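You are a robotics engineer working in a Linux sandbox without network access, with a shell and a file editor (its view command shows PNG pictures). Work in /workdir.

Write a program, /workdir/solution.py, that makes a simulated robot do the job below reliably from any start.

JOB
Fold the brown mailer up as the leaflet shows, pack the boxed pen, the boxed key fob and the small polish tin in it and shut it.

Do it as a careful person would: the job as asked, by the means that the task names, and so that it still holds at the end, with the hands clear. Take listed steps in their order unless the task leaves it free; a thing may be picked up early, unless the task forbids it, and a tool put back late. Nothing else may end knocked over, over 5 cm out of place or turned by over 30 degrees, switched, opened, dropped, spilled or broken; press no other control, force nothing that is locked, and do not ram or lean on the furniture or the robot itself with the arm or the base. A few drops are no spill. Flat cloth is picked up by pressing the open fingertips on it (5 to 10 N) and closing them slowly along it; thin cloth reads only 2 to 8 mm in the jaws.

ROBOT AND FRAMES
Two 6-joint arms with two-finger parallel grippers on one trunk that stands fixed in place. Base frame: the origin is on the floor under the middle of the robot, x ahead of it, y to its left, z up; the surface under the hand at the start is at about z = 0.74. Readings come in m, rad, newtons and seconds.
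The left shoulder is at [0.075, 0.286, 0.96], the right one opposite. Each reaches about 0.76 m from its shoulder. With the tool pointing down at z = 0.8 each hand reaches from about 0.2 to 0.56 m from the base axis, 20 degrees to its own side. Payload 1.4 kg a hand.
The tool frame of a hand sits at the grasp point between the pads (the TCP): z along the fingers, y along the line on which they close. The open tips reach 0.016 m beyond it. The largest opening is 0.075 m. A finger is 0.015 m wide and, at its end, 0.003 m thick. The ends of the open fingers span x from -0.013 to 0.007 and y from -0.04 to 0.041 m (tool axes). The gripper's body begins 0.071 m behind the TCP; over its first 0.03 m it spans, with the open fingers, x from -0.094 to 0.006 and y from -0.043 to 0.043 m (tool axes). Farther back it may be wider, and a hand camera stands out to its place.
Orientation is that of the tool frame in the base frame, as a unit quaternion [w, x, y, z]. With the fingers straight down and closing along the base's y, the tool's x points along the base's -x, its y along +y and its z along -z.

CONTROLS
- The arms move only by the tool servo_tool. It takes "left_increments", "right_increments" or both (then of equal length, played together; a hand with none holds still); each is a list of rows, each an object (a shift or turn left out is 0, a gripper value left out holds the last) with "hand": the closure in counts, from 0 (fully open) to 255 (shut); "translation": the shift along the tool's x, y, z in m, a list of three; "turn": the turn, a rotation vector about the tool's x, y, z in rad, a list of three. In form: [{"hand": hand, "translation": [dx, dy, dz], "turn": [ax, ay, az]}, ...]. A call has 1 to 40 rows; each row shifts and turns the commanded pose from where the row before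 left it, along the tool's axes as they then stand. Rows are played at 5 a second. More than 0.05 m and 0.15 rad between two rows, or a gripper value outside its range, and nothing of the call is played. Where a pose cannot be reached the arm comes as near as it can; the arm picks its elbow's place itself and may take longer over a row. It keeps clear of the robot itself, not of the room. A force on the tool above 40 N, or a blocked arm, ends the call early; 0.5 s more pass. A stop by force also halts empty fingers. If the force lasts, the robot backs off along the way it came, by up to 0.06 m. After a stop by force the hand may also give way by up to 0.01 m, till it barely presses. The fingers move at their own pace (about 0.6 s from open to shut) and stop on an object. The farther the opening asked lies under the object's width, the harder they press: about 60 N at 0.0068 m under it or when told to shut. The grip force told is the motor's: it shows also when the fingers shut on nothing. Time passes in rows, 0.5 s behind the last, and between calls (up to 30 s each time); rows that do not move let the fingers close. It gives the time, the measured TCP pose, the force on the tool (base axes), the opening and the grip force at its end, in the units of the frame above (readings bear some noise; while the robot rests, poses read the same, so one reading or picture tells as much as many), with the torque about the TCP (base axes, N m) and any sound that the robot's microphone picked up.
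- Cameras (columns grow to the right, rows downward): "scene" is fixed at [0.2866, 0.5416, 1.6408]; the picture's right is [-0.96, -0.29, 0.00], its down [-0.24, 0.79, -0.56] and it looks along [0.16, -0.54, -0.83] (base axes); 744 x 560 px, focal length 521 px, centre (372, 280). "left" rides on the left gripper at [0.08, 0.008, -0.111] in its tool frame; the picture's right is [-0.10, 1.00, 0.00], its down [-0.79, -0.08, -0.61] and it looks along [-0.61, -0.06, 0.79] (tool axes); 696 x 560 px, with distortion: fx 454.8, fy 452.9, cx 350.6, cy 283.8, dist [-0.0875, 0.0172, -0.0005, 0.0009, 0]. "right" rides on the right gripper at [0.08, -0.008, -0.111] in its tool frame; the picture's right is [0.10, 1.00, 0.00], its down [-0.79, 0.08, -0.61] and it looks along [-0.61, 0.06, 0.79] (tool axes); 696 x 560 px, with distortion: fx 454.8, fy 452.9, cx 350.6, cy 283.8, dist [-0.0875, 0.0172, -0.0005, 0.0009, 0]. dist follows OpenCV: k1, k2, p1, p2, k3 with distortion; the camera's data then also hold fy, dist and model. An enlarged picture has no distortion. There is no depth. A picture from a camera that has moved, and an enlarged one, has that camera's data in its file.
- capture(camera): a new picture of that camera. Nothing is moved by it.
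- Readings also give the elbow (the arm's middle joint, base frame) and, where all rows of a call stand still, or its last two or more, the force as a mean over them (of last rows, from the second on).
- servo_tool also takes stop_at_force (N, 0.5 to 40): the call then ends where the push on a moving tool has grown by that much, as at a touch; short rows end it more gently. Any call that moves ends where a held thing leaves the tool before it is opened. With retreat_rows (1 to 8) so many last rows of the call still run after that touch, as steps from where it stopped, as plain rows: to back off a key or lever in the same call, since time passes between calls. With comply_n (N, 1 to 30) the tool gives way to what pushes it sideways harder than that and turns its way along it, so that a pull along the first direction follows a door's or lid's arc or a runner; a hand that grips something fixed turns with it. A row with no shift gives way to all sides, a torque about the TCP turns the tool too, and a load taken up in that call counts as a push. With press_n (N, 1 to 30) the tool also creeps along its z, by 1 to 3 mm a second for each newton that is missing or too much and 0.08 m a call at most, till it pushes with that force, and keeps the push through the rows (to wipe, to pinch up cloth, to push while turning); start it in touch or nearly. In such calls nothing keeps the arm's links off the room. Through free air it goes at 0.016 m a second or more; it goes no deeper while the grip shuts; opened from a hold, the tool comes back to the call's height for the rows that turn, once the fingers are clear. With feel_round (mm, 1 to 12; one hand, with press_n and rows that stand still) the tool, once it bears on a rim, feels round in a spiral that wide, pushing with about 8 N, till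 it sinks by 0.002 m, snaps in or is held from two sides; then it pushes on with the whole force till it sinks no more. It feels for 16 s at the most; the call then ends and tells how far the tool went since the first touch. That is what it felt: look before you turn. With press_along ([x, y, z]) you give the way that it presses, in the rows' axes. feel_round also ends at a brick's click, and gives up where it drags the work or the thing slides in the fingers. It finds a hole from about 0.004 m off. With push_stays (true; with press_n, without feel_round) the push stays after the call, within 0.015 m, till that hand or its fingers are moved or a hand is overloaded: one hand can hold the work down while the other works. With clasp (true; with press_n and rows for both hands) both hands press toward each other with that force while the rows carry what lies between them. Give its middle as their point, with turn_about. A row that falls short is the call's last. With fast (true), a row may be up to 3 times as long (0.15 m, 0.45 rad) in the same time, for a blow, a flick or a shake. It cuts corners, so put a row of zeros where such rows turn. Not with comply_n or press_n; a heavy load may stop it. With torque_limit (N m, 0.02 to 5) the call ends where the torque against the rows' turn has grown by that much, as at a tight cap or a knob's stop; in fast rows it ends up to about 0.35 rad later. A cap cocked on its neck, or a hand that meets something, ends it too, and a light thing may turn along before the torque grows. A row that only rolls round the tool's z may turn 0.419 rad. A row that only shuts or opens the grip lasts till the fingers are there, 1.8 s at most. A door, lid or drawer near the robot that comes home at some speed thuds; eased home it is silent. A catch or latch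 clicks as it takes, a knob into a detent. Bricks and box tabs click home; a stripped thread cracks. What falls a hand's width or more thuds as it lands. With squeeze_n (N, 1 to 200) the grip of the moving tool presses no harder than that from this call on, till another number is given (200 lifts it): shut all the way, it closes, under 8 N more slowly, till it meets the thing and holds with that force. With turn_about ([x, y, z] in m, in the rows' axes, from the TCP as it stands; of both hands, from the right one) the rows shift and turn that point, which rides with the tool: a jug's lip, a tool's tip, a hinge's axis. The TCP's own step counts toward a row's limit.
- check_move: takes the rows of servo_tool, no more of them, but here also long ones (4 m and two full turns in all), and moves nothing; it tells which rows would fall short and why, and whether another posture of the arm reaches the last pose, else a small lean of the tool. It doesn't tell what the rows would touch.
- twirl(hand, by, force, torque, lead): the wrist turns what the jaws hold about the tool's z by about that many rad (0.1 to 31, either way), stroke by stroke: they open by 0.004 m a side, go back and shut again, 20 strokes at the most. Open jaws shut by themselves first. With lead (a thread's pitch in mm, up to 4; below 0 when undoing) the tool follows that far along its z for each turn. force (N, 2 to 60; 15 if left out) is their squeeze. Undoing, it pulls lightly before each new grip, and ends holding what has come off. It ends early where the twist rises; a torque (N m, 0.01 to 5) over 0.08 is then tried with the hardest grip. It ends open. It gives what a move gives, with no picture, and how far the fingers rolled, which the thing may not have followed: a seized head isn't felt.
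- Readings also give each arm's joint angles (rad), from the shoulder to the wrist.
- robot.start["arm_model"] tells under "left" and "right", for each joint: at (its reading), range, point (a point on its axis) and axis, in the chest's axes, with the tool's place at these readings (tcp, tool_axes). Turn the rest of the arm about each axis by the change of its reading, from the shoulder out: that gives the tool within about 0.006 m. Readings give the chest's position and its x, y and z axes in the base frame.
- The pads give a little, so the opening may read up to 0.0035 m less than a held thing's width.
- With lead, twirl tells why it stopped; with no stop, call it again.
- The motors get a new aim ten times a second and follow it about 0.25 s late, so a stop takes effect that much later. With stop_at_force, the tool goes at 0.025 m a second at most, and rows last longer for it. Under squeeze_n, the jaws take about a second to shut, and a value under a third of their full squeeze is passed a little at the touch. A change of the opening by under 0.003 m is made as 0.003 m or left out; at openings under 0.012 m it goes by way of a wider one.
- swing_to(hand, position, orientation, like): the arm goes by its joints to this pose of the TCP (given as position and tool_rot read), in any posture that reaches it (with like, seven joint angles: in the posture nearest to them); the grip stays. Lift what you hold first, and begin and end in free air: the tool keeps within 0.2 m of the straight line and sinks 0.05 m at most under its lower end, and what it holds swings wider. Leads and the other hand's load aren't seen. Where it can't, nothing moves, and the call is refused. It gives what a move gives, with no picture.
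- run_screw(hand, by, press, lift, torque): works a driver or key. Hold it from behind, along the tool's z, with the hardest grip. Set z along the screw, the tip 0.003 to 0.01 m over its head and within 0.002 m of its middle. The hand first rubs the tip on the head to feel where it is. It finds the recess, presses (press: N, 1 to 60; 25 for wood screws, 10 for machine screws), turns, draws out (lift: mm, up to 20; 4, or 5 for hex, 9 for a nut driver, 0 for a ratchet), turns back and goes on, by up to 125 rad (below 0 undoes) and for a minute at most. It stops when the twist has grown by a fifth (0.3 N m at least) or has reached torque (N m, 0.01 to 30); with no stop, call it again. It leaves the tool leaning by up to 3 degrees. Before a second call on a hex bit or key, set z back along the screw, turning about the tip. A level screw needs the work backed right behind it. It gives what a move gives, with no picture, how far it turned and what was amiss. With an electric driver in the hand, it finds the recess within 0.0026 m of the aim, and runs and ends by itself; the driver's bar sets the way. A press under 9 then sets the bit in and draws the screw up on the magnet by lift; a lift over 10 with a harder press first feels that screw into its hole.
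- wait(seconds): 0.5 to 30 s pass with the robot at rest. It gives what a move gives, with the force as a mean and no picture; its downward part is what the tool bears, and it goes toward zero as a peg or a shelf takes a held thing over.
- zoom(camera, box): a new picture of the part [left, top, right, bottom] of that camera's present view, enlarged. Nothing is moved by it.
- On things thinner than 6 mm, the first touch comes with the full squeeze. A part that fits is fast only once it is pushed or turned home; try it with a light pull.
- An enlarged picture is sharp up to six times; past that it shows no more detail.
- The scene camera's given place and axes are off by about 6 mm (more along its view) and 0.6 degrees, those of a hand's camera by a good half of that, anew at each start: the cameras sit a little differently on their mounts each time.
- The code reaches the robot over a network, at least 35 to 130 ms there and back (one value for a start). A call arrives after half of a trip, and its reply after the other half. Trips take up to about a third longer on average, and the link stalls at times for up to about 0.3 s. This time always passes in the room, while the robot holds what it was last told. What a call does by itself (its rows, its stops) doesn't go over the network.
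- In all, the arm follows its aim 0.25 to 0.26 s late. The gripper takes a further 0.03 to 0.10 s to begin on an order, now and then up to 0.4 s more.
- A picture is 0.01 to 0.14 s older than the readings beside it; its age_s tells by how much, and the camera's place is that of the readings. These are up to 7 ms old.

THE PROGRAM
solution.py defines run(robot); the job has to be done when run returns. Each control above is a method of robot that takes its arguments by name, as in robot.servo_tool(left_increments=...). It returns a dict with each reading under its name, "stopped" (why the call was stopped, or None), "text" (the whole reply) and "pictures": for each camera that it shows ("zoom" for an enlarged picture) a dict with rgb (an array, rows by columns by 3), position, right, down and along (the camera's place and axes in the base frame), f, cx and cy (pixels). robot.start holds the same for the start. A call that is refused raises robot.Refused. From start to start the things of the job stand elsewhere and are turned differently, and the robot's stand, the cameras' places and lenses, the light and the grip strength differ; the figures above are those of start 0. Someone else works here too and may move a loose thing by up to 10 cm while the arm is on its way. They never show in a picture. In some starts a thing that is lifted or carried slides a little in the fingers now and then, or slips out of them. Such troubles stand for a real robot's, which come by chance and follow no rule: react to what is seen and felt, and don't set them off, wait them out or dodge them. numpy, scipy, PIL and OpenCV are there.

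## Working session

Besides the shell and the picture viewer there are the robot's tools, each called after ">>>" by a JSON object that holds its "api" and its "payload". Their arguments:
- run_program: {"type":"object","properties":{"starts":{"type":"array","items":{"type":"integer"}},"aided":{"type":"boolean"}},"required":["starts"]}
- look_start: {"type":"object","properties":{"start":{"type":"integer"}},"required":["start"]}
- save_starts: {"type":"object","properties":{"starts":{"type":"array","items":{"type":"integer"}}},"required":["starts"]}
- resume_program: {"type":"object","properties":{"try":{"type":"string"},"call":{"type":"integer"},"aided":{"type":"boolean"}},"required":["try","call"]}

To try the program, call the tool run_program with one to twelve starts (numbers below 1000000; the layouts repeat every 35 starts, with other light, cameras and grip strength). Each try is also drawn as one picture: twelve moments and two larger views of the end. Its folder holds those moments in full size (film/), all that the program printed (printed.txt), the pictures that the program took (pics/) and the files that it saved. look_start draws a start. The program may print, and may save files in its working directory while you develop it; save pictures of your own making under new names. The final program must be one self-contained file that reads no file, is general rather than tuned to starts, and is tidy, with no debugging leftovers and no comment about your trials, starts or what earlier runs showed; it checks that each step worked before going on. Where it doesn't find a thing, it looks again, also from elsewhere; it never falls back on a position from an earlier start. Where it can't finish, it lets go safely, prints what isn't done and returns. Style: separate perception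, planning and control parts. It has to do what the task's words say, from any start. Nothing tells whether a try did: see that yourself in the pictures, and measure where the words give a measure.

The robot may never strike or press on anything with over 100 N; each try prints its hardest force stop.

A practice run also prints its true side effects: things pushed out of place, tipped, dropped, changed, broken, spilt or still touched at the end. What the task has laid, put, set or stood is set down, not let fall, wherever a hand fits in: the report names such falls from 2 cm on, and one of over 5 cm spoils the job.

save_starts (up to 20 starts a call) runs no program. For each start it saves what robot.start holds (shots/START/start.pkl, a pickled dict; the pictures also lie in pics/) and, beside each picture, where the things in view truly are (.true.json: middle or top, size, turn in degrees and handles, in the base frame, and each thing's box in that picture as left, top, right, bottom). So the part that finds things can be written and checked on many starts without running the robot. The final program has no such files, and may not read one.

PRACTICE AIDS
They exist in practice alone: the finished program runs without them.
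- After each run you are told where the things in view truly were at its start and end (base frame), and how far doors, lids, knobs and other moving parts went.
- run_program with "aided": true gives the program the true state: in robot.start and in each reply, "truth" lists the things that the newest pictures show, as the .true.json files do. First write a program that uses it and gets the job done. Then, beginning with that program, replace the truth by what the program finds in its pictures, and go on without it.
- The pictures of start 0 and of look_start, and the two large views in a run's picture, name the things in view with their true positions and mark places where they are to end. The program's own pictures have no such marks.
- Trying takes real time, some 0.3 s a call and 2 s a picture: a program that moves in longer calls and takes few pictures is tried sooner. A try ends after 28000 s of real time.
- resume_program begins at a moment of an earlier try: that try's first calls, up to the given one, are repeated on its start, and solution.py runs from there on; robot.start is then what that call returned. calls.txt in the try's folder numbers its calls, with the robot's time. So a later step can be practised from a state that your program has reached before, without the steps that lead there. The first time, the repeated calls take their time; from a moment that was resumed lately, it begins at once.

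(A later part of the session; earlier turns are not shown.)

```bash
cd /workdir; cat dev/lab.py; head -c 5000 runs/087_start5/log.txt
```

```text
import os;os.environ['OMP_NUM_THREADS']=os.environ['OPENBLAS_NUM_THREADS']='1'
import sys,pickle,traceback,functools,time
HERE=os.path.dirname(os.path.dirname(os.path.abspath(__file__)));sys.path.insert(0,HERE+'/src');sys.path.insert(0,HERE+'/dev')
from job import *
cv2.setNumThreads(1)
np.set_printoptions(precision=1,suppress=True,linewidth=220)
SHORT={n:''.join(w[0] for w in n.split()).upper()+('g' if 'wing' in n else '') for n in PANELS}
NAMES={'pen':'boxed pen','fob':'boxed key fob','tin':'small polish tin'}
JOBS=[];MID={n:np.r_[(p.outline.max(0)+p.outline.min(0))/2,CARD/2] for n,p in PANELS.items()}
def show(folds): return ' '.join('%s%.0f'%(SHORT[n],a) for n,a in folds.items() if abs(a)>1.5)
def xyz(P): return '(%.3f %.3f %.1f)'%(*P[:2,3],heading(P)/DEG)
class Spy:
    "counts calls and keeps the truth and the last pictures"
    def __init__(s,robot,n=0,truth=None):
        s.robot=robot;s.n=n;s.truth=truth or {};s.start=robot.start;s.Refused=robot.Refused;s.fresh=set();s.pics={};s.note(robot.start)
    def note(s,r):
        s.clock=r.get('clock',s.__dict__.get('clock',0))
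        for t in r.get('truth') or []: k=t['name'].replace('brown mailer ','');s.truth[k]=t;s.fresh.add(k)
    def __getattr__(s,name):
        def f(**kw):
            if name not in('capture','zoom'): s.fresh=set()
            s.n+=1;r=getattr(s.robot,name)(**kw);s.note(r);s.last=r
            if name in('capture','zoom'): s.pics[kw['camera']]=r['pictures']['zoom' if name=='zoom' else kw['camera']]
            if r.get('heard'): print('   SOUND',s.n,r.get('heard'))
            for k,v in r.items():
                if v and ('out of reach' in k or k=='stopped'): print('   !!',s.n,k,str(v)[:200])
            return r
        return f
def packed_pic(p):
    q=dict(p);q['rgb']=cv2.imencode('.jpg',np.ascontiguousarray(p['rgb'][...,::-1]),[cv2.IMWRITE_JPEG_QUALITY,98,cv2.IMWRITE_JPEG_SAMPLING_FACTOR,cv2.IMWRITE_JPEG_SAMPLING_FACTOR_444])[1];return q
def unpacked_pic(p):
    q=dict(p);q['rgb']=np.ascontiguousarray(cv2.imdecode(p['rgb'],1)[...,::-1]);return q
class Lab(Job):
    D=np.eye(4);k=0;looks=0
    @property
    def spy(s): return s.body.robot
    def true_state(s):
        "place and folds from the truth, in the true frame"
        t=s.spy.truth;fresh=[n for n in PANELS if n in s.spy.fresh];m=t['brown mailer']
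        F={n:t[n]['now'] if n in fresh else s.world.folds[n] for n in PANELS}
        hid=[n for n in PANELS if n not in fresh and n!='floor' and set(fresh)&set(carried(n))];x0=np.r_[m['centre'][:2],((m['yaw']+90+180)%360-180)*DEG,[F[n] for n in hid]]
        def f(x):
            fr=panel_frames({**F,**dict(zip(hid,x[3:]))});P=on_table(*x[:3])
            return np.r_[np.ravel([apply(P@fr[n],MID[n])-t[n]['centre'] for n in fresh])*1e3,(x[3:]-x0[3:])*.02,(x[:3]-x0[:3])*[2e3,2e3,150]*(1 if 'brown mailer' in s.spy.fresh else .01)]
        x=least_squares(f,x0).x
        return on_table(*x[:3]),{**F,**dict(zip(hid,x[3:]))},fresh
    def true_things(s):
        t=s.spy.truth;T={k:s.D@pose(rot(Z,t[n]['yaw']*DEG),np.array(t[n]['centre'])-[0,0,.008]) for k,n in NAMES.items() if n in s.spy.fresh}
        if 'order board' in s.spy.fresh: b=t['order board'];T['board']=s.D@on_table(*b['centre'][:2],b['yaw']*DEG)
        return T
    def note(s,tag,move=None):
        e=''
        if move is not None:
            a=s.arms[move.hand];e=s.world.place[:3,:3].T@(apply(a.tool,Z*TIP)-apply(a.goal,Z*TIP))*1e3
            e='%s F%s k%.1f'%(e,s.world.place[:3,:3].T@a.felt(),getattr(move,'stiffer',0));t=s.spy.truth
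            e+=' '+show({n:t[n]['now'] for n in PANELS if n in s.spy.fresh and (n in carried(getattr(move,'name',0) if getattr(move,'name',0) in PANELS else 'lid') or n in('front wall','back wall'))})
        print(' ',tag,s.spy.n,'%.0fs'%s.spy.clock,e)
    def record(s,tag,*cams):
        r=dict(tag=tag,n=s.spy.n,pics={c:packed_pic(s.spy.pics[c]) for c in cams},prior=(s.world.place,dict(s.world.folds),{k:v.frame for k,v in s.world.things.items()}),
               arms={h:dict(joints=a.joints,motors=a.motors,slack=a.slack,tool=a.tool,mount=a.mount,width=a.width,opening=a.opening,spheres=arm_spheres(a.chain,a.joints,a.width)) for h,a in s.arms.items()},D=s.D,scene_fix=s.__dict__.get('scene_fix'))
        if s.spy.truth:
            P,F,fresh=s.true_state();r.update(place=s.D@P,folds=F,fresh=fresh,things=s.true_things(),truth={k:s.spy.truth[k] for k in s.spy.fresh})
        os.makedirs('looks',exist_ok=True);s.looks+=1;pickle.dump(r,open('looks/%04d_%s.pkl'%(s.spy.n,tag),'wb'));return r
    def scene_zoom(s,points):
        p=s.scene.px(apply(inv(s.scene.T),points));c=(p.min(0)+p.max(0))/2;r=max(np.ptp(p,axis=0)/[1.33,1])/2+45
        return s.body.zoom('scene',np.clip([c[0]-r*1.33,c[1]-r,c[0]+r*1.33,c[1]+r],0,[s.scene.w,s.scene.h]*2))
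    def adopt(s,r):
        w=s.world;w.place,w.folds=r['place'],dict(r['folds'])
        for k,T in r['things'].items(): w.things[k]=Slab.block(T,*BOARD) if k=='board' else Slab.item(k,T)
    def watch(s):
        g=s.__dict__.get('goal','');side='left' if 'left' in g else 'right'
        if ' ear' in g: return [g[12:],'back wall','front wall']
        if 'back wall' in g: return ['back wall','lid','left lid wing','left back ear']
        if 'front wall' in g: return ['front wall']
        if 'wall' in g: return carried(side+' outer wall')+['back wall','front wall']
        return ['lid','tuck flap','left lid wing','right lid wing'] if g else []
    def achieve(s,step): s.goal=step.goal;super().achieve(step)
    def observe(s):
        w=s.world;pts=apply(w.place,rim_of(w.folds,.07));s.go_to_lookouts({h:pts for h in HANDS});prior=dict(w.folds);P=w.place
        s.spy.fresh=set()
        for h in HANDS: s.body.look(h)
        s.scene_zoom(pts);keep=s.spy.pics['scene'];fr=w.frames()
        for _ in range(3):
            hid=[n for n in PANELS if n not in s.spy.fresh and n!='floor' and n not in s.__dict__.setdefault('asked',[]) and n in s.watch()]
            if not hid: break
            c=apply(fr[hid[0]],MID[hid[0]]);s.asked.append(hid[0]);p=s.scene.px(apply(inv(s.scene.T),c))
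            with suppress(Trouble): s.body.zoom('scene',np.clip([p[0]-30,p[1]-24,p[0]+30,p[1]+24],0,[s.scene.w,s.scene.h]*2))
        s.asked=[];s.spy.pics['scene']=keep
        r=s.record('look','scene',*HANDS);s.adopt(r)
        print('LOOK',s.spy.n,'%.0fs'%s.spy.clock,xyz(w.place),'d%.0f'%(1e3*gap(P,w.place)[0]),show(w.folds),'hid:',' '.join(SHORT[n] for n in PANELS if n not in r['fresh'] and n!='floor'),'| real %.0f cpu %.0f'%(time.time()-T0,time.process_time()))
        s.save('%04d'%s.spy.n,False)
    def confirm(s,hand,item=None):
        w=s.world;s.spy.fresh=set();s.body.look(hand)
        s.scene_zoom(apply(w.things[item].frame,np.array([(-.1,-.1,0),(.1,.1,0),(-.1,.1,0),(.1,-.1,0)])) if item else apply(w.place,rim_of(w.folds,.07)))
        r=s.record('confirm','scene',hand)
        d=gap(r['things'].get(item,w.things[item].frame),w.things[item].frame)[0] if item else max(gap(r['place']@shift(Y*y),w.place@shift(Y*y))[0] for y in(-.1,.1))
        if d>.008: raise Trouble('moved by %.3f'%d)
    def begin(s):
        JOBS.append(s);w=s.world
        s.scene=v=View(s.spy.start['pictures']['scene']);w.place=find_blank(v)[0];s.scene_eye=v.T[:3,3]
        w.things['leaflet']=backdrop(w)
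        for h in HANDS: s.park(h)
        s.spy.fresh=set();v=s.body.look('scene');s.record('start','scene');w.place=find_blank(v)[0]
        v=s.scene_zoom(outline_of(w));C,_,rms,n,share=fit_flat(v,inv(w.place)@v.T,True,sig=(.008,.012))
        seen=v.T@inv(C);w.place=on_table(*seen[:2,3],heading(seen));s.scene_fix=w.place@C@inv(v.T)
        s.D=w.place@inv(s.true_state()[0]);r=s.record('flat','scene');s.adopt(r)
        print('BLANK',xyz(w.place),'true',xyz(inv(s.D)@w.place),'z %.4f'%seen[2,3],rms,n,share,list(w.things))
        if 'board' not in w.things:
            from layouts import board_from
            w.things['board']=board_from(w.things)
        w.things['leaflet']=backdrop(w);w.table_edge=max(outline_of(w)[:,0].min(),STAND_FRONT)
        for h in HANDS: s.calibrate(h)
        s.observe()
    def work(s):
        for k,step in enumerate(s.steps()):
            if k>=s.k: s.k=k;s.achieve(step)
        for h in HANDS: s.park(h)
        print('DONE')
    def save(s,name,say=True):
        spy=s.spy;s.body.robot=None;os.makedirs('ck',exist_ok=True);d={k:v for k,v in s.__dict__.items() if k!='scene'}
        d['scene']=View.__new__(View);d['scene'].__dict__.update({k:getattr(s.scene,k) for k in('T','f','c','w','h')})
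        pickle.dump((d,spy.n,spy.truth),open(f'ck/{name}.pkl','wb'));s.body.robot=spy
        if say: print('CK',name,spy.n)
    def tell(s,goal,score,*moves):
        print('PLAN',goal,'%.2f'%score)
        for m in moves:
            if not hasattr(m,'turn'): print('   ',type(m).__name__,m.hand,{k:np.round(getattr(m,k),3).tolist() for k in m.varied if np.size(getattr(m,k))<4});continue
            R=m.turn if isinstance(m,Clamp) else s.world.place[:3,:3].T@m.turn
            print('   ',type(m).__name__,m.hand,'%.0f'%getattr(m,'end',0),'z',R[:,2]*10,'x',R[:,0]*10,'spot',m.spot*1e3,'f%.2f'%np.linalg.norm(getattr(m,'follow',0)))
T0=time.time()
def restore(robot,path,cls=Lab):
    d,n,truth=pickle.load(open('/workdir/runs/'+path,'rb'));j=cls.__new__(cls);j.__dict__.update(d);j.body.robot=Spy(robot,n,truth);JOBS.append(j);return j
def quiet(f):
    @functools.wraps(f)
    def g(robot):
        global T0
        out=sys.stdout;sys.stdout=open('log.txt','w',buffering=1);T0=time.time();print(os.getcwd(),time.ctime())
        try: f(robot)
        except Exception as e:
            print(''.join(traceback.format_exception(e)[-4:])[-900:]);out.write('EXC '+repr(e)[:200]+'\n')
            for j in JOBS[-1:]: j.save('fail')
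        finally: print('real %.0f cpu %.0f'%(time.time()-T0,time.process_time()));sys.stdout=out
    return g
def load(path):
    d,n,truth=pickle.load(open('/workdir/runs/'+path,'rb'));j=Lab.__new__(Lab);j.__dict__.update(d);j.truth=truth;return j
def why(move,n=3,others=None):
    "the limiting item of the best candidates"
    h=move.hand;st=move.stations();ch=st[0].world.chains[h];sol=[ch.solve(s.tools) for s in st];mg=np.min([m for q,m in sol],0)
    me=rate(h,st,others);print('cands',len(mg),'reachable',(mg>.05).sum(),'ok',(me>GOOD_ENOUGH).sum())
    for k in np.argsort(-np.where(mg>.05,2+me,mg))[:n]:
        items=[]
        for i,s in enumerate(st):
            sp=s.spheres(h,k);touch,reach=s.contact+((),.02)[len(s.contact):]
            D={name:sl.distance(sp)-RADII for name,sl in s.world.slabs().items()};D['table']=sp[:,2]-TABLE-RADII;D['stand']=STAND.distance(sp)-RADII+(DEPTHS<-.5)
            for name,d in D.items():
                if name in touch: d=np.where(DEPTHS>TIP-reach,d+1,d)
                items.append((d.min(),i,name,DEPTHS[d.argmin()]))
        R=st[-1].world.place[:3,:3].T@st[0].tools[k][:3,:3];w=min(items)
        print('  merit %.2f margin %.2f z'%(me[k],mg[k]),R[:,2]*10,'x',R[:,0]*10,'%.4f st%d %s depth %.3f'%w)
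/workdir/runs/087_start5 Thu Dec 31 19:45:32 2026
BLANK (0.375 0.096 12.5) true (0.372 0.098 12.4) z 0.7468 0.341682722159817 481 1.0 ['leaflet', 'pen', 'fob', 'tin', 'board']
left True [] [6.1 4.7 1.4 2.4 5.4 4.  2.2] [-0.7  0.4 -0.4 -1.4 -3.3  4.1]
right True [] [5.  1.4 3.1 2.  2.4 5.1 2.4] [-0.2 -0.5  0.2  2.8 -0.1 -1.2]
LOOK 39 100s (0.375 0.096 12.4) d0  hid: FW BW L TF LLWg RLWg | real 66 cpu 7
PLAN lift the back wall 0.88
    Hook left 30 z [-1.6 -3.1 -9.4] x [ 3.1 -9.2  2.5] spot [234.5 119.5   0. ] f0.90
    Press right 0 z [ 1.5  1.6 -9.8] x [-7.1 -6.7 -2.2] spot [-30.  30.   3.] f0.00
  in 52 122s [7.  1.3 2.5] F[-3.3 -1.8 -2.2] k1.0 
  stage 30 53 125s [-30.   -4.4 -19.4] F[ 0.9 -0.7 -0.4] k1.0 
  off 55 129s [ 1.2  2.  -0.7] F[-0.   0.4  2.1] k1.0 
LOOK 65 140s (0.375 0.096 12.4) d0  hid: FW BW L TF LLWg RLWg | real 110 cpu 10
PLAN lift the back wall 0.89
    Hook left 30 z [-1.6 -3.1 -9.4] x [ 3.1 -9.2  2.5] spot [234.5 119.5   0. ] f0.90
    Press right 0 z [ 1.5  1.6 -9.8] x [-7.1 -6.7 -2.2] spot [-30.  30.   3.] f0.00
  in 80 164s [4.7 1.4 2.8] F[-2.9 -1.9 -2.2] k1.0 
  stage 30 81 167s [-31.7  -3.8 -18.5] F[ 1.5 -1.2 -1.2] k1.0 
  off 83 171s [1.5 2.6 1.2] F[-0.   0.1  1.7] k1.0 
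LOOK 93 183s (0.375 0.096 12.6) d0  hid: L TF LBE LLWg LWT LIW | real 150 cpu 12
PLAN lift the back wall 0.87
    Hook left 30 z [-1.6 -3.1 -9.4] x [ 3.1 -9.2  2.5] spot [234.5 119.5   0. ] f0.90
    Press right 0 z [ 1.5  1.6 -9.8] x [-7.2 -6.6 -2.2] spot [-30.  30.   3.] f0.00
  in 109 213s [6.  0.6 2.7] F[-3.  -1.8 -2.1] k1.0 
  stage 30 110 216s [-30.2  -3.8 -18.1] F[ 1.  -1.1 -1.4] k1.0 
  off 112 220s [ 0.9  2.3 -0.2] F[-0.4  0.4  2. ] k1.0 
LOOK 122 232s (0.375 0.096 12.4) d0  hid: FW BW L TF LLWg RLWg | real 193 cpu 15
PLAN lift the back wall 0.88
    Hook left 30 z [-1.6 -3.1 -9.4] x [ 3.1 -9.2  2.5] spot [234.5 119.5   0. ] f0.90
    Press right 0 z [ 1.5  1.6 -9.8] x [-7.1 -6.7 -2.2] spot [-30.  30.   3.] f0.00
  in 136 255s [6.  1.2 2.9] F[-2.8 -2.  -2.4] k1.0 
  stage 30 137 258s [-31.5  -4.  -18.2] F[ 1.8 -1.4 -1.5] k1.0 
  off 139 262s [2.  2.7 1.3] F[ 0.1 -0.   1.3] k1.0 
LOOK 149 273s (0.375 0.096 12.4) d0  hid: FW BW L TF LLWg RLWg | real 238 cpu 18
PLAN lift the back wall 0.88
    Hook left 30 z [-1.6 -3.1 -9.4] x [ 3.1 -9.2  2.5] spot [234.5 119.5   0. ] f0.90
    Press right 0 z [ 1.5  1.6 -9.8] x [-7.2 -6.6 -2.2] spot [-30.  30.   3.] f0.00
  in 165 298s [4.  1.2 2.9] F[-2.5 -1.9 -2. ] k1.0 
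  stage 30 166 301s [-31.2  -4.6 -18. ] F[ 1.6 -1.1 -1. ] k1.0 
  off 168 305s [ 1.   1.7 -0.1] F[0.2 0.4 2.4] k1.0 
LOOK 178 317s (0.375 0.096 12.7) d0  hid: L TF LBE LLWg LWT LIW | real 282 cpu 20
PLAN lift the back wall 0.87
    Hook left 30 z [-1.6 -3.1 -9.4] x [ 3.1 -9.2  2.5] spot [234.5 119.5   0. ] f0.90
    Press right 0 z [ 1.5  1.6 -9.8] x [-7.2 -6.6 -2.2] spot [-30.  30.   3.] f0.00
  in 193 346s [4.9 0.5 2.6] F[-2.7 -1.7 -1.6] k1.0 
  stage 30 194 349s [-31.   -4.3 -18.1] F[ 0.8 -0.8 -0.8] k1.0 
  off 196 353s [ 0.6  1.7 -0.9] F[0.  0.4 2.2] k1.0 
LOOK 206 365s (0.375 0.096 12.4) d0  hid: FW BW L TF LLWg RLWg | real 328 cpu 23
PLAN lift the back wall 0.88
    Hook left 30 z [-1.6 -3.1 -9.4] x [ 3.1 -9.2  2.5] spot [234.5 119.5   0. ] f0.90
    Press right 0 z [ 1.5  1.6 -9.8] x [-7.2 -6.6 -2.2] spot [-30.  30.   3.] f0.00
  in 222 390s [5.3 0.5 2.7] F[-2.9 -1.6 -1.7] k1.0 
  stage 30 223 393s [-30.3  -4.7 -18.3] F[ 1.  -0.8 -1. ] k1.0 
  off 225 397s [1.8 0.6 1. ] F[-0.   0.7  2.8] k1.0 
LOOK 235 409s (0.375 0.096 12.7) d0  hid: L TF LBE LLWg LWT LIW | real 372 cpu 25
  File "/workdir/snap/31194400/dev/lab.py", line 116, in work
    if k>=s.k: s.k=k;s.achieve(step)
                     ~~~~~~~~~^^^^^^
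  File "/workdir/snap/31194400/dev/lab.py", line 77, in achieve
    def achieve(s,step): s.goal=step.goal;super().achieve(step)
                                          ~~~~~~~~~~~~~~~^^^^^^
  File "/workdir/snap/31194400/src/job.py", line 460, in achieve
    raise Trouble(f'could not {step.goal}' + ''.join(f'; {mishap}' for mishap in mishaps[-1:]))
geo.Trouble: could not lift the back wall

CK fail 235
real 372 cpu 25
```

```bash
cd /workdir; cat src/plan.py; grep -v "^  stage\|^  off\|^    Press" runs/087_start0/log.txt | cut -c1-170 | head -120
```

```text
from box import *
# ======================================================================================================================
# Planning: what is in the way, and ways round it
# ======================================================================================================================

STAND_FRONT, STAND_TOP = 0.176, 0.87
GOOD_ENOUGH = 0.25


class Slab:
    """A convex outline in the xy plane of a frame, from z = 0 up to a height."""

    def __init__(self, frame, sides, height):
        self.frame, self.sides, self.height = frame, sides, height

    @classmethod
    def block(cls, frame, length, width, height):
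        sides = np.array([(1, 0, -length / 2), (-1, 0, -length / 2), (0, 1, -width / 2), (0, -1, -width / 2)])
        return cls(frame, sides, height)

    @classmethod
    def item(cls, name, frame):
        return cls(frame, ConvexHull(outline_of_item(name, 16 if name == 'tin' else 8)[:, :2]).equations, ITEM_HEIGHT)

    def distance(self, points):
        back = inv(self.frame)
        planes = np.r_[self.sides[:, :2] @ back[:2] + np.outer(self.sides[:, 2], [0, 0, 0, 1]), back[2:3]]
        values = planes[:, :3].astype(points.dtype) @ points.reshape(-1, 3).T + planes[:, 3:].astype(points.dtype)
        beside, above = values[:-1].max(0), np.abs(values[-1] - self.height / 2) - self.height / 2
        outside = np.hypot(np.maximum(beside, 0), np.maximum(above, 0))
        return (outside + np.minimum(np.maximum(beside, above), 0)).reshape(points.shape[:-1])


STAND = Slab.block(shift([STAND_FRONT - 0.3, 0, 0]), 0.6, 2, STAND_TOP)
TRUNK = [STAND, Slab.block(np.eye(4), 0.24, 2, 2)] + [Slab.block(shift([0, y, 0]), 0.33, 0.2, 1.06) for y in (-0.3, 0.3)]


class World:
    """What is known about the room: the arms' kinematics, the mailer, and the other things on the table."""

    def __init__(self):
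        self.chains = {hand: Chain(hand) for hand in HANDS}
        self.place, self.folds, self.things, self.table_edge = None, dict(FLAT), {}, STAND_FRONT

    def but(self, place=None, folds=(), things=()):
        """The same world with the mailer elsewhere or folded otherwise, or with more things."""
        other = World.__new__(World)
        other.chains, other.table_edge, other.things = self.chains, self.table_edge, {**self.things, **dict(things)}
        other.place, other.folds = self.place if place is None else place, {**self.folds, **dict(folds)}
        return other

    def moved(self, place):
        """The same world with the mailer and its contents elsewhere."""
        motion = place @ inv(self.place)
        return self.but(place, things={name: Slab.item(name, motion @ self.things[name].frame) for name in self.packed()})

    def without(self, name):
        other = self.but()
        other.things.pop(name, None)
        return other

    def emptied(self):
        other = self.but()
        other.place, other.things = None, {}
        return other

    def packed(self):
        """The items that lie in the mailer."""
        middles = {name: apply(inv(self.place), slab.frame[:3, 3]) for name, slab in self.things.items() if name in ITEMS}
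        return [name for name, middle in middles.items() if np.all(np.abs(middle) < [HALF_DEPTH, HALF_WIDTH, 0.04])]

    def frames(self):
        return {name: self.place @ frame for name, frame in panel_frames(self.folds).items()}

    def crease(self, name):
        """A point on a panel's crease and the axis about which it folds, in the base frame."""
        frame = self.frames()[name]
        return apply(frame, PANELS[name].hinge), turned(frame, PANELS[name].axis)

    def slabs(self):
        frames = {} if self.place is None else self.frames()
        return {**self.things, **{name: Slab(frame, PANELS[name].sides, CARD) for name, frame in frames.items()}}

    def clearance(self, spheres, touch=(), reach=0.02):
        """Least distance of arms from the room; the fingers may touch the named things as far up as reach."""
        spheres = spheres.astype(np.float32)
        spared = np.where(DEPTHS > TIP - reach, 1, 0).astype(np.float32)
        nearest = spheres[..., 2] - TABLE + (spared if 'table' in touch else 0)
        nearest = np.minimum(nearest, np.min([slab.distance(spheres) for slab in TRUNK], 0) + (DEPTHS < -0.5))
        for name, slab in self.slabs().items():
            nearest = np.minimum(nearest, slab.distance(spheres) + (spared if name in touch else 0))
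        return (nearest - RADII).min(-1)


def apart(spheres, others):
    """Least distance of arms from the postures of the other arm, less an allowance for their bulk."""
    bulky = (RADII > 0.005) | (DEPTHS > 0.013)
    ours, theirs = spheres[..., bulky, :].astype(np.float32), others[..., bulky, :].reshape(-1, 3).astype(np.float32)
    squares = (ours ** 2).sum(-1)[..., None] + (theirs ** 2).sum(-1) - 2 * ours @ theirs.T
    sizes = np.resize(RADII[bulky], len(theirs)).astype(np.float32)
    return ((np.sqrt(np.maximum(squares, 0)) - sizes).min(-1) - RADII[bulky]).min(-1) - 0.012


def merit(clearance, margin=np.inf):
    return np.minimum(np.tanh(clearance / 0.014), np.tanh(margin / 0.2))


class Station:
    """One moment of a move, for all its candidates: tool poses, opening, the world then, and what may be touched."""

    def __init__(self, tools, width, world, *contact):
        self.tools, self.width, self.world, self.contact = tools, width, world, contact

    def spheres(self, hand, which):
        chain = self.world.chains[hand]
        return arm_spheres(chain, chain.solve(self.tools[which])[0], self.width)


def rate(hand, stations, others=None):
    """Merit of each candidate, from 1 for roomy down to 0 and less for impossible."""
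    merits = np.ones(len(stations[0].tools))
    for station in stations:
        merits = np.minimum(merits, merit(np.inf, station.world.chains[hand].solve(station.tools)[1]))
    for station in stations if len(merits) else ():
        alive, dead = np.split(np.argsort(-merits), [max(np.sum(merits > 0.1), 200)])
        spheres = station.spheres(hand, alive)
        room = station.world.clearance(spheres, *station.contact)
        room = room if others is None else np.minimum(room, apart(spheres, others))
        merits[alive], merits[dead] = np.minimum(merits[alive], merit(room)), -1
    return merits


def orientations(steepest=75, step=15, rolls=12):
    """Tool orientations spread over all that lean no farther than so many degrees from straight down."""
    directions = [-Z]
    for lean in np.arange(step, steepest + 1, step) * DEG:
        count = int(round(360 * np.sin(lean) / step))
        directions += [rot(Z, 2 * np.pi * k / count) @ rot(Y, lean) @ -Z for k in range(count)]
    return (axes(directions, unit([-1, 0.01, 0.3]))[:, None] @ rot(Z, np.arange(rolls) * 2 * np.pi / rolls)).reshape(-1, 3, 3)


def route(world, hand, start, goal, width, others, cargo=()):
    """Joint angles in small steps along a free way between two postures; cargo holds points of a carried item."""
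    chain, rng = world.chains[hand], np.random.default_rng(0)

    def room(joints):
        spheres = arm_spheres(chain, joints, width)
        least = np.minimum(world.clearance(spheres), apart(spheres, others))
        if len(cargo):
            points = (chain.tool(joints)[:, None] @ shift(cargo))[..., :3, 3]
            least = np.min([least] + [slab.distance(points).min(1) for slab in world.slabs().values()], 0)
        return least

    def steps(first, last):
        count = max(np.abs(last - first).max() / 0.05, gap(chain.tool(first), chain.tool(last))[0] / 0.012)
        return np.linspace(first, last, int(count) + 2)[1:]

    ends = np.array([start, goal])
    end_room, end_spheres = room(ends) - 0.002, arm_spheres(chain, ends, width)

    def is_free(first, last):
        joints = steps(first, last)
        travel = np.linalg.norm(arm_spheres(chain, joints, width)[:, None] - end_spheres, axis=-1).max(-1)
        return np.all(room(joints) > np.minimum((end_room + 0.12 * travel).min(-1), 0.025))

    tools = chain.tool(ends)
    backed = np.concatenate([shift(Z * up) @ tools @ shift(-Z * back) @ pose(rot(Y, lean))
                             for up in (0, 0.05, 0.12, 0.2) for back in (0, 0.04, 0.09) for lean in (0, 0.4, -0.4)])
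    backed, margins = chain.solve(backed)
    mixed = start + (goal - start) * rng.uniform(0, 1, (400, 1)) + rng.normal(0, 0.35, (400, 6)) - [0, 0.25, 0, 0, 0, 0]
    nodes = np.r_[backed[margins > 0.05], np.clip(mixed, LOWEST + 0.15, HIGHEST - 0.15)]
    nodes = np.r_[ends, nodes[(room(nodes) > 0.025) & (chain.solve(chain.tool(nodes))[1] > 0.05)][:220]]
    costs = np.linalg.norm((nodes[:, None] - nodes) * [1.5, 1.5, 1.2, 0.7, 0.7, 0.4], axis=-1) + 0.15
    checked = set()
    for _ in range(700):
        lengths, previous = dijkstra(costs, indices=0, return_predecessors=True)
        if np.isinf(lengths[1]):
            break
        way = [1]
        while way[0] != 0:
            way.insert(0, previous[way[0]])
        legs = list(zip(way, way[1:]))
        blocked = next((leg for leg in legs if leg not in checked and not is_free(*nodes[list(leg)])), None)
        if blocked is None:
            return [steps(nodes[first], nodes[last]) for first, last in legs]
        checked.update(legs[:legs.index(blocked)])
        costs[blocked] = costs[blocked[::-1]] = 0
        costs[blocked[0]] *= 1 + 0.03 * (blocked[0] > 1)
        costs[:, blocked[1]] *= 1 + 0.03 * (blocked[1] > 1)
    raise Trouble(f'no free way for the {hand} arm')


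def outline_of(world):
    """Corners of all panels in the base frame."""
    return np.concatenate([apply(frame, np.c_[PANELS[name].outline, np.zeros(len(PANELS[name].outline))])
                           for name, frame in world.frames().items()])


def backdrop(world):
    """The leaflet leans on its stand behind the blank: a sloping wall from the blank's far end on."""
    foot = [outline_of(world)[:, 0].max() + 0.025, 0, TABLE]
    return Slab.block(pose(rot(Y, -55 * DEG), foot) @ shift([0.15, 0, -0.1]), 0.3, 2, 0.1)


def rim_of(folds, spacing=0.02):
    """Points all along the panels' edges, in the mailer's frame."""
    points = []
    for name, frame in panel_frames(folds).items():
        outline = np.c_[PANELS[name].outline, np.zeros(len(PANELS[name].outline))]
        for first, last in zip(outline, np.roll(outline, -1, 0)):
            count = int(np.linalg.norm(last - first) / spacing) + 1
            points.append(apply(frame, np.linspace(first, last, count, endpoint=False)))
    return np.concatenate(points)


def room_for(world, places):
    """How far the mailer would stay from the other things, the stand and the table's edge at each of the places."""
    points = rim_of(world.folds) @ np.swapaxes(places[:, :3, :3], 1, 2) + places[:, None, :3, 3]
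    points[..., 2] = np.maximum(points[..., 2], TABLE + 0.009)
    slabs = [STAND] + [slab for name, slab in world.things.items() if name not in world.packed()]
    corners = places[:, 0, 3] - HALF_DEPTH * places[:, 0, 0] - HALF_WIDTH * np.abs(places[:, 0, 1])
    return np.min([slab.distance(points.astype(np.float32)).min(1) for slab in slabs] + [corners + 0.02 - world.table_edge], 0)


def places_between(first, last, count):
    ends = [(*place[:2, 3], heading(place)) for place in (first, last)]
    return on_table(*np.linspace(*ends, count).T)


def places_near(world, favourite):
    """Places to which the mailer can slide, those near the favourite x, y and yaw first, and well spread."""
    scale, here = np.array([0.025, 0.06, 12]), [*world.place[:2, 3], heading(world.place) / DEG]
    spots = np.column_stack(grid(np.arange(0.32, 0.51, 0.0125), np.arange(0.1, 0.35, 0.015), np.arange(-35, 61, 5)))
    costs = np.linalg.norm((spots - favourite) / scale, axis=1) + 0.15 * np.linalg.norm((spots - here) / scale, axis=1)
    spots = spots[np.argsort(costs)]
    spots = spots[room_for(world, on_table(*(spots * [1, 1, DEG]).T)) > 0.018]
    least = min(room_for(world, world.place[None])[0], 0.012) - 0.002
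    while len(spots):
        place = on_table(*spots[0] * [1, 1, DEG])
        reached = room_for(world, places_between(world.place, place, 9)).min() > least
        if reached:
            yield place
        spots = spots[np.linalg.norm((spots - spots[0]) / scale, axis=1) > (0.8 if reached else 0.5)]


def hidden(points, eye, spheres, radii=RADII):
    """For each posture, whether each of the points lies behind one of its spheres."""
    rays, centres = points - eye, spheres - eye
    along = centres @ np.swapaxes(unit(rays), -1, -2)
    across = (centres ** 2).sum(-1)[..., None] - along ** 2
    before = (along > 0) & (along < np.linalg.norm(rays, axis=-1)[..., None, :])
    return ((across < radii[:, None] ** 2) & before).any(-2)
/workdir/runs/087_start0 Thu Dec 31 19:45:33 2026
BLANK (0.336 0.154 -16.8) true (0.336 0.153 -16.8) z 0.7439 0.37129746812408637 446 0.9977628635346756 ['leaflet', 'pen', 'fob', 'tin', 'board']
left True [] [3.7 1.2 2.2 2.  3.  1.3 3.2] [-0.7 -0.1 -0.   1.1 -3.5 -3.2]
right True [] [3.6 3.9 1.9 2.4 1.9 3.  4.1] [-0.   0.   0.1 -0.8 -0.8  2. ]
LOOK 39 100s (0.336 0.154 -16.6) d0  hid: LFE LBE LLWg LOW LWT LIW | real 67 cpu 8
PLAN lift the back wall -inf
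    place [34.5 17.5  5. ] 1.09 39 100s 
PLAN drag 0.00
  dragged 53 128s [-2.   1.5  2.1] F[ 1.5 -0.4 -5.1] k0.0 
  dragged 54 129s [ 8.6 -1.   1.6] F[-1.3  0.8 -5.7] k0.0 
  dragged 55 130s [-2.5  1.5  1.9] F[ 1.3  0.  -7.1] k0.0 
  dragged 56 131s [ 7.5 -0.6  1.7] F[-1.4  1.5 -6.3] k0.0 
LOOK 68 144s (0.342 0.168 -3.9) d8  hid: TF LBE LLWg LOW LWT LIW | real 121 cpu 13
PLAN lift the back wall 0.94
    Hook left 30 z [-0.8 -2.3 -9.7] x [ 4.4 -8.8  1.7] spot [234.5 119.5   0. ] f0.90
  in 85 173s [4.5 1.  2. ] F[-3.2 -1.5 -2.2] k1.0 
LOOK 97 191s (0.342 0.168 -3.9) d0  hid: TF LBE LLWg LOW LWT LIW | real 160 cpu 16
PLAN lift the back wall 0.91
    Hook left 30 z [-0.8 -2.3 -9.7] x [ 4.4 -8.8  1.7] spot [234.5 119.5   0. ] f0.90
  in 113 219s [6.4 1.1 2.1] F[-3.  -1.6 -3.1] k1.0 
LOOK 125 238s (0.343 0.168 -3.9) d0 BW4 hid: TF LBE LLWg LOW LWT LIW | real 199 cpu 18
PLAN lift the back wall 0.63
    Hook left 90 z [ 0.7 -5.2 -8.5] x [-4.4  7.5 -4.9] spot [234.5 119.5   0. ] f0.15
  in 139 265s [ 1.6  3.1 -0.6] F[-2.  -1.1 -1.2] k1.0 BW4
LOOK 155 292s (0.343 0.168 -4.2) d0 BW35 hid: LFE LBE LOW LWT LIW | real 253 cpu 21
PLAN lift the front wall -inf
    place [40.8 17.5 10. ] 1.21 155 292s 
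PLAN drag 0.00
  dragged 170 330s [-9.9  2.7  1.7] F[ 1.7 -0.1 -6.5] k0.0 BW33
  dragged 171 331s [10.7  0.4  1.8] F[-0.8 -0.2 -6.4] k0.0 BW33
  dragged 172 332s [-10.    2.3   1.2] F[  3.1   0.3 -11.7] k0.0 BW33
  dragged 173 332s [9.6 0.2 1.4] F[-1.8  0.2 -9. ] k0.0 BW33
LOOK 183 352s (0.395 0.175 2.8) d13 BW33 hid: LFE LBE LLWg LOW LWT LIW | real 310 cpu 30
PLAN lift the front wall 1.02
    Rock left 16 z [ 5.4  5.6 -6.3] x [-7.7  0.3 -6.4] spot [160.  20.   3.] f0.36
    Prop right 42 z [ 4.2  1.7 -8.9] x [ 0.7 -9.8 -1.6] spot [-131.5  -40.     0. ] f0.00
  in 192 370s [ 3.6 -1.9  3.6] F[ 0.4  0.  -0.5] k1.0 BW33
   !! 194 right hand out of reach, approached as far as the arm can row 21 (row 21: the arm would meet the other arm; short by 0.022 m and 0.07 rad)
  TROUBLE right hand out of reach, approached as far as the arm can: row 21 (row 21: the arm would meet the other arm; short by 0.022 m and 0.07 rad) 195 377s 
LOOK 204 393s (0.405 0.175 2.5) d7 BW33 L-53 hid: L TF LBE LLWg LWT LIW | real 337 cpu 34
PLAN lift the front wall 1.04
    Rock left 16 z [ 0.8 -1.4 -9.9] x [-8.7 -5.  -0. ] spot [160.  20.   3.] f0.45
    Prop right 42 z [ 5.   0.  -8.7] x [  0. -10.  -0.] spot [-131.5  -75.     0. ] f0.00
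  in 212 410s [-2.3  0.5 -3.6] F[ 0.   0.2 -0.1] k1.0 BW33
  under 216 419s [-1.2 -0.1 -0.9] F[ 0.6 -0.4 -1.4] k1.0 BW30
LOOK 234 452s (0.389 0.177 2.4) d16 FW20 BW30 hid: TF LBE LLWg LOW LWT LIW | real 383 cpu 39
PLAN fold up the back wall 0.36
    Hook left 154 z [ 2.6 -0.  -9.7] x [  0.  -10.    0.1] spot [234.5 119.5   0. ] f0.00
  in 247 484s [5.3 0.6 1.8] F[-3.2  0.2 -0.2] k1.0 FW20 BW27
  settled 258 501s [ 5.  -0.9  2. ] F[ 0.7 -1.3 -8.4] k1.6 L28 LLWg5 RBE-9
LOOK 268 515s (0.388 0.177 2.4) d1 FW20 BW78 L12 hid: LFE LBE LOW LWT LIW | real 438 cpu 43
PLAN fold up the front wall 0.52
    Hook left 90 z [ 1.9 -3.3 -9.3] x [ 0.2 -9.4  3.4] spot [-131.5   75.     0. ] f0.15
  in 280 543s [-0.7 -0.4  1.3] F[ 2.2 -1.5 -0.7] k1.0 FW20 BW78
LOOK 292 567s (0.388 0.177 2.3) d1 FW43 BW78 L12 hid: BW LBE LOW LWT LIW | real 484 cpu 49
PLAN fold up the front wall 0.60
    Hook left 154 z [ 2.6  0.  -9.7] x [-0. 10.  0.] spot [-131.5  -40.     0. ] f0.00
  in 303 590s [ 0.6 -5.1  1.8] F[ 0.6  1.  -2.1] k1.0 FW43 BW78
  settled 309 598s [-1.8 -3.6  6.2] F[ 10.4   1.9 -21.4] k2.2 FW146 BW78 LFE-18 RFE-18
LOOK 318 610s (0.389 0.178 2.3) d1 FW79 BW78 L12 RFE-7 hid: LFE LBE LOW LWT LIW | real 526 cpu 56
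PLAN fold in the right back ear 0.40
    Ear right 154 z [-1.1  7.6 -6.4] x [-9.7  0.6  2.3] spot [  92. -146.    0.] f0.39
  in 332 642s [-0.9 -1.5 -3.9] F[ 0.4  0.7 -0.3] k1.0 FW79 BW78
  settled 337 650s [ 1.8 -1.8 -0.3] F[ 1.7  1.1 -1.4] k1.3 FW79 BW72 RBE152
LOOK 347 676s (0.389 0.178 2.2) d1 FW79 BW64 L11 RFE-7 RBE76 hid: LFE LBE LOW LWT LIW | real 578 cpu 63
PLAN fold in the right front ear 0.43
    Ear right 154 z [ 1.5  7.6 -6.3] x [ 5.  -6.1 -6.2] spot [ -98. -146.    0.] f0.27
  in 358 704s [0.1 2.  2.5] F[ 0.1 -0.1 -0.3] k1.0 FW79 BW64 RFE-3
  settled 364 713s [-1.5 -1.8 -1.1] F[-0.4  0.5  0.6] k0.8 FW73 BW63 RFE151
LOOK 373 733s (0.390 0.177 2.2) d1 FW73 BW63 L10 LFE-7 RFE80 RBE76 hid: LBE LOW LWT LIW ROW | real 628 cpu 70
PLAN fold in the left back ear 0.22
    Ear left 154 z [ 0.5 -7.3 -6.8] x [-4.5 -6.3  6.4] spot [ 92. 146.   0.] f0.21
    place [40.8 17.5 10. ] 0.46 373 733s 
PLAN drag 0.00
  dragged 387 765s [-13.4   0.2   1.6] F[ 1.8  0.3 -6.8] k0.0 
  dragged 388 766s [-1.8  3.1  2. ] F[-0.2 -0.9 -2.9] k0.0 
  dragged 389 766s [-13.    0.6   1.6] F[ 3.1  0.8 -7.3] k0.0 
  dragged 390 767s [-2.3  3.1  1.7] F[ 0.4 -0.9 -5.3] k0.0 
LOOK 401 781s (0.393 0.176 3.8) d14 FW73 BW63 L10 LFE-7 RFE80 RBE76 hid: LBE LOW LWT LIW ROW | real 683 cpu 84
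PLAN fold in the left back ear 0.30
    Ear left 154 z [-0.6 -7.  -7.2] x [-5.9 -5.5  5.8] spot [ 92. 146.   0.] f0.31
  in 414 810s [-1.8  0.9 -2.5] F[-1.4 -0.4 -1.4] k1.0 FW73 BW67 LBE6
  settled 421 820s [ 1.6 -3.1  2.3] F[ 3.3 -0.1 -1. ] k2.2 FW73 BW71 LBE108
LOOK 431 841s (0.404 0.182 -3.8) d13 FW72 BW69 L10 LFE-7 LBE85 RFE77 RBE76 hid: LBE LLWg LOW LWT LIW | real 733 cpu 91
PLAN fold in the left front ear 0.54
    Ear left 154 z [ 5.4 -2.9 -7.9] x [-0.3 -9.5  3.2] spot [-98. 146.   0.] f0.28
  in 443 865s [1.3 2.4 0.3] F[ 0.8 -0.9 -1.1] k1.0 FW72 BW69 LFE-6
  settled 448 873s [-1.7  1.   0.5] F[-2.1 -1.2 -2.2] k1.5 FW72 BW69 LFE151
LOOK 457 887s (0.405 0.183 -3.9) d1 FW71 BW69 L10 LFE79 LBE60 RFE77 RBE76 hid: RFE RBE ROW RWT RIW | real 773 cpu 96
PLAN set the back wall upright -inf
  TROUBLE the arms find no way 457 887s 
LOOK 464 892s (0.405 0.183 -3.9) d0 FW71 BW69 L10 LFE79 LBE60 RFE77 RBE76 hid: RFE RBE ROW RWT RIW | real 777 cpu 97
PLAN set the front wall upright 0.84
    Tug left 92 z [  0.   0. -10.] x [-10.  -0.   0.] spot [-107.   126.     1.5] f0.00
  grasp 0.0027 470 904s [-2.8  2.   2.1] F[-0.  -0.6 -1.5] k1.0 FW71 BW69 LFE90 RFE77
  drawn 472 908s [-0.1  2.6 -0.4] F[ 1.3  0.4 -9.9] k1.0 FW91 BW69 LFE90 RFE77
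LOOK 480 917s (0.404 0.186 -4.9) d3 FW80 BW69 L10 LFE79 LBE60 RFE77 RBE76 hid: RFE RBE ROW RWT RIW | real 796 cpu 98
PLAN fold up the right wall 1.16
    Hook right 30 z [ 1.7  2.4 -9.6] x [-9.8  0.4 -1.7] spot [ -30. -249.    0.] f0.60
  in 496 942s [-1.1 -3.5  2.2] F[ 0.6  3.3 -2.2] k1.0 FW79 BW69
LOOK 507 959s (0.404 0.186 -4.8) d0 FW79 BW69 L10 LFE79 LBE60 RFE77 RBE76 hid: BW LBE LOW LWT LIW | real 827 cpu 100
PLAN fold up the right wall 1.16
    Hook right 30 z [ 1.7  2.4 -9.6] x [-9.8  0.4 -1.7] spot [ -30. -249.    0.] f0.60
  in 522 980s [-0.4 -3.7  2.5] F[ 0.4  3.2 -3. ] k1.0 FW79 BW69
LOOK 533 998s (0.404 0.186 -4.8) d0 FW79 BW69 L10 LFE79 LBE60 RFE77 RBE76 hid: BW LBE LOW LWT LIW | real 859 cpu 102
PLAN fold up the right wall 1.14
    Hook right 30 z [ 1.7  2.4 -9.6] x [-9.8  0.4 -1.7] spot [ -30. -249.    0.] f0.60
  in 549 1020s [ 0.7 -3.4  2.5] F[ 0.3  3.2 -2.4] k1.0 FW79 BW69
LOOK 560 1036s (0.404 0.186 -4.8) d0 FW79 BW69 L10 LFE79 LBE60 RFE77 RBE76 RWT14 hid: BW LBE LOW LWT LIW | real 890 cpu 104
PLAN fold up the right wall 0.76
    Hook right 105 z [ 3.4  4.7 -8.1] x [-9.4  1.7 -3. ] spot [ -30. -249.    0.] f0.15
  in 573 1058s [ 2.1 -1.9  0.9] F[ 0.1  1.8 -0.9] k1.0 FW79 BW68 RWT14
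  settled 581 1070s [-1.7 -4.4 -6.2] F[-0.4  0.7 -0.2] k0.8 FW76 BW68 ROW89 RWT31 RIW8
LOOK 591 1086s (0.404 0.186 -4.9) d1 FW76 BW68 L10 LFE79 LBE60 RFE80 RBE78 ROW45 RWT16 hid: BW LBE LOW LWT LIW | real 937 cpu 107
PLAN fold up the left wall 1.29
    Hook left 30 z [-0.  -2.4 -9.7] x [-10.   0.   0.] spot [-30. 249.   0.] f0.90
  in 608 1113s [-0.3  3.3  1.6] F[ 0.6 -4.  -2.5] k1.0 FW76 BW68
LOOK 621 1132s (0.405 0.186 -5.0) d1 FW76 BW68 L10 LFE79 LBE60 LOW11 RFE80 RBE78 ROW45 RWT16 hid: LBE LOW LWT LIW | real 973 cpu 109
PLAN fold up the left wall 0.54
    Hook left 105 z [ 0.3 -3.4 -9.4] x [-10.   -0.9  -0. ] spot [-30. 249.   0.] f0.15
```

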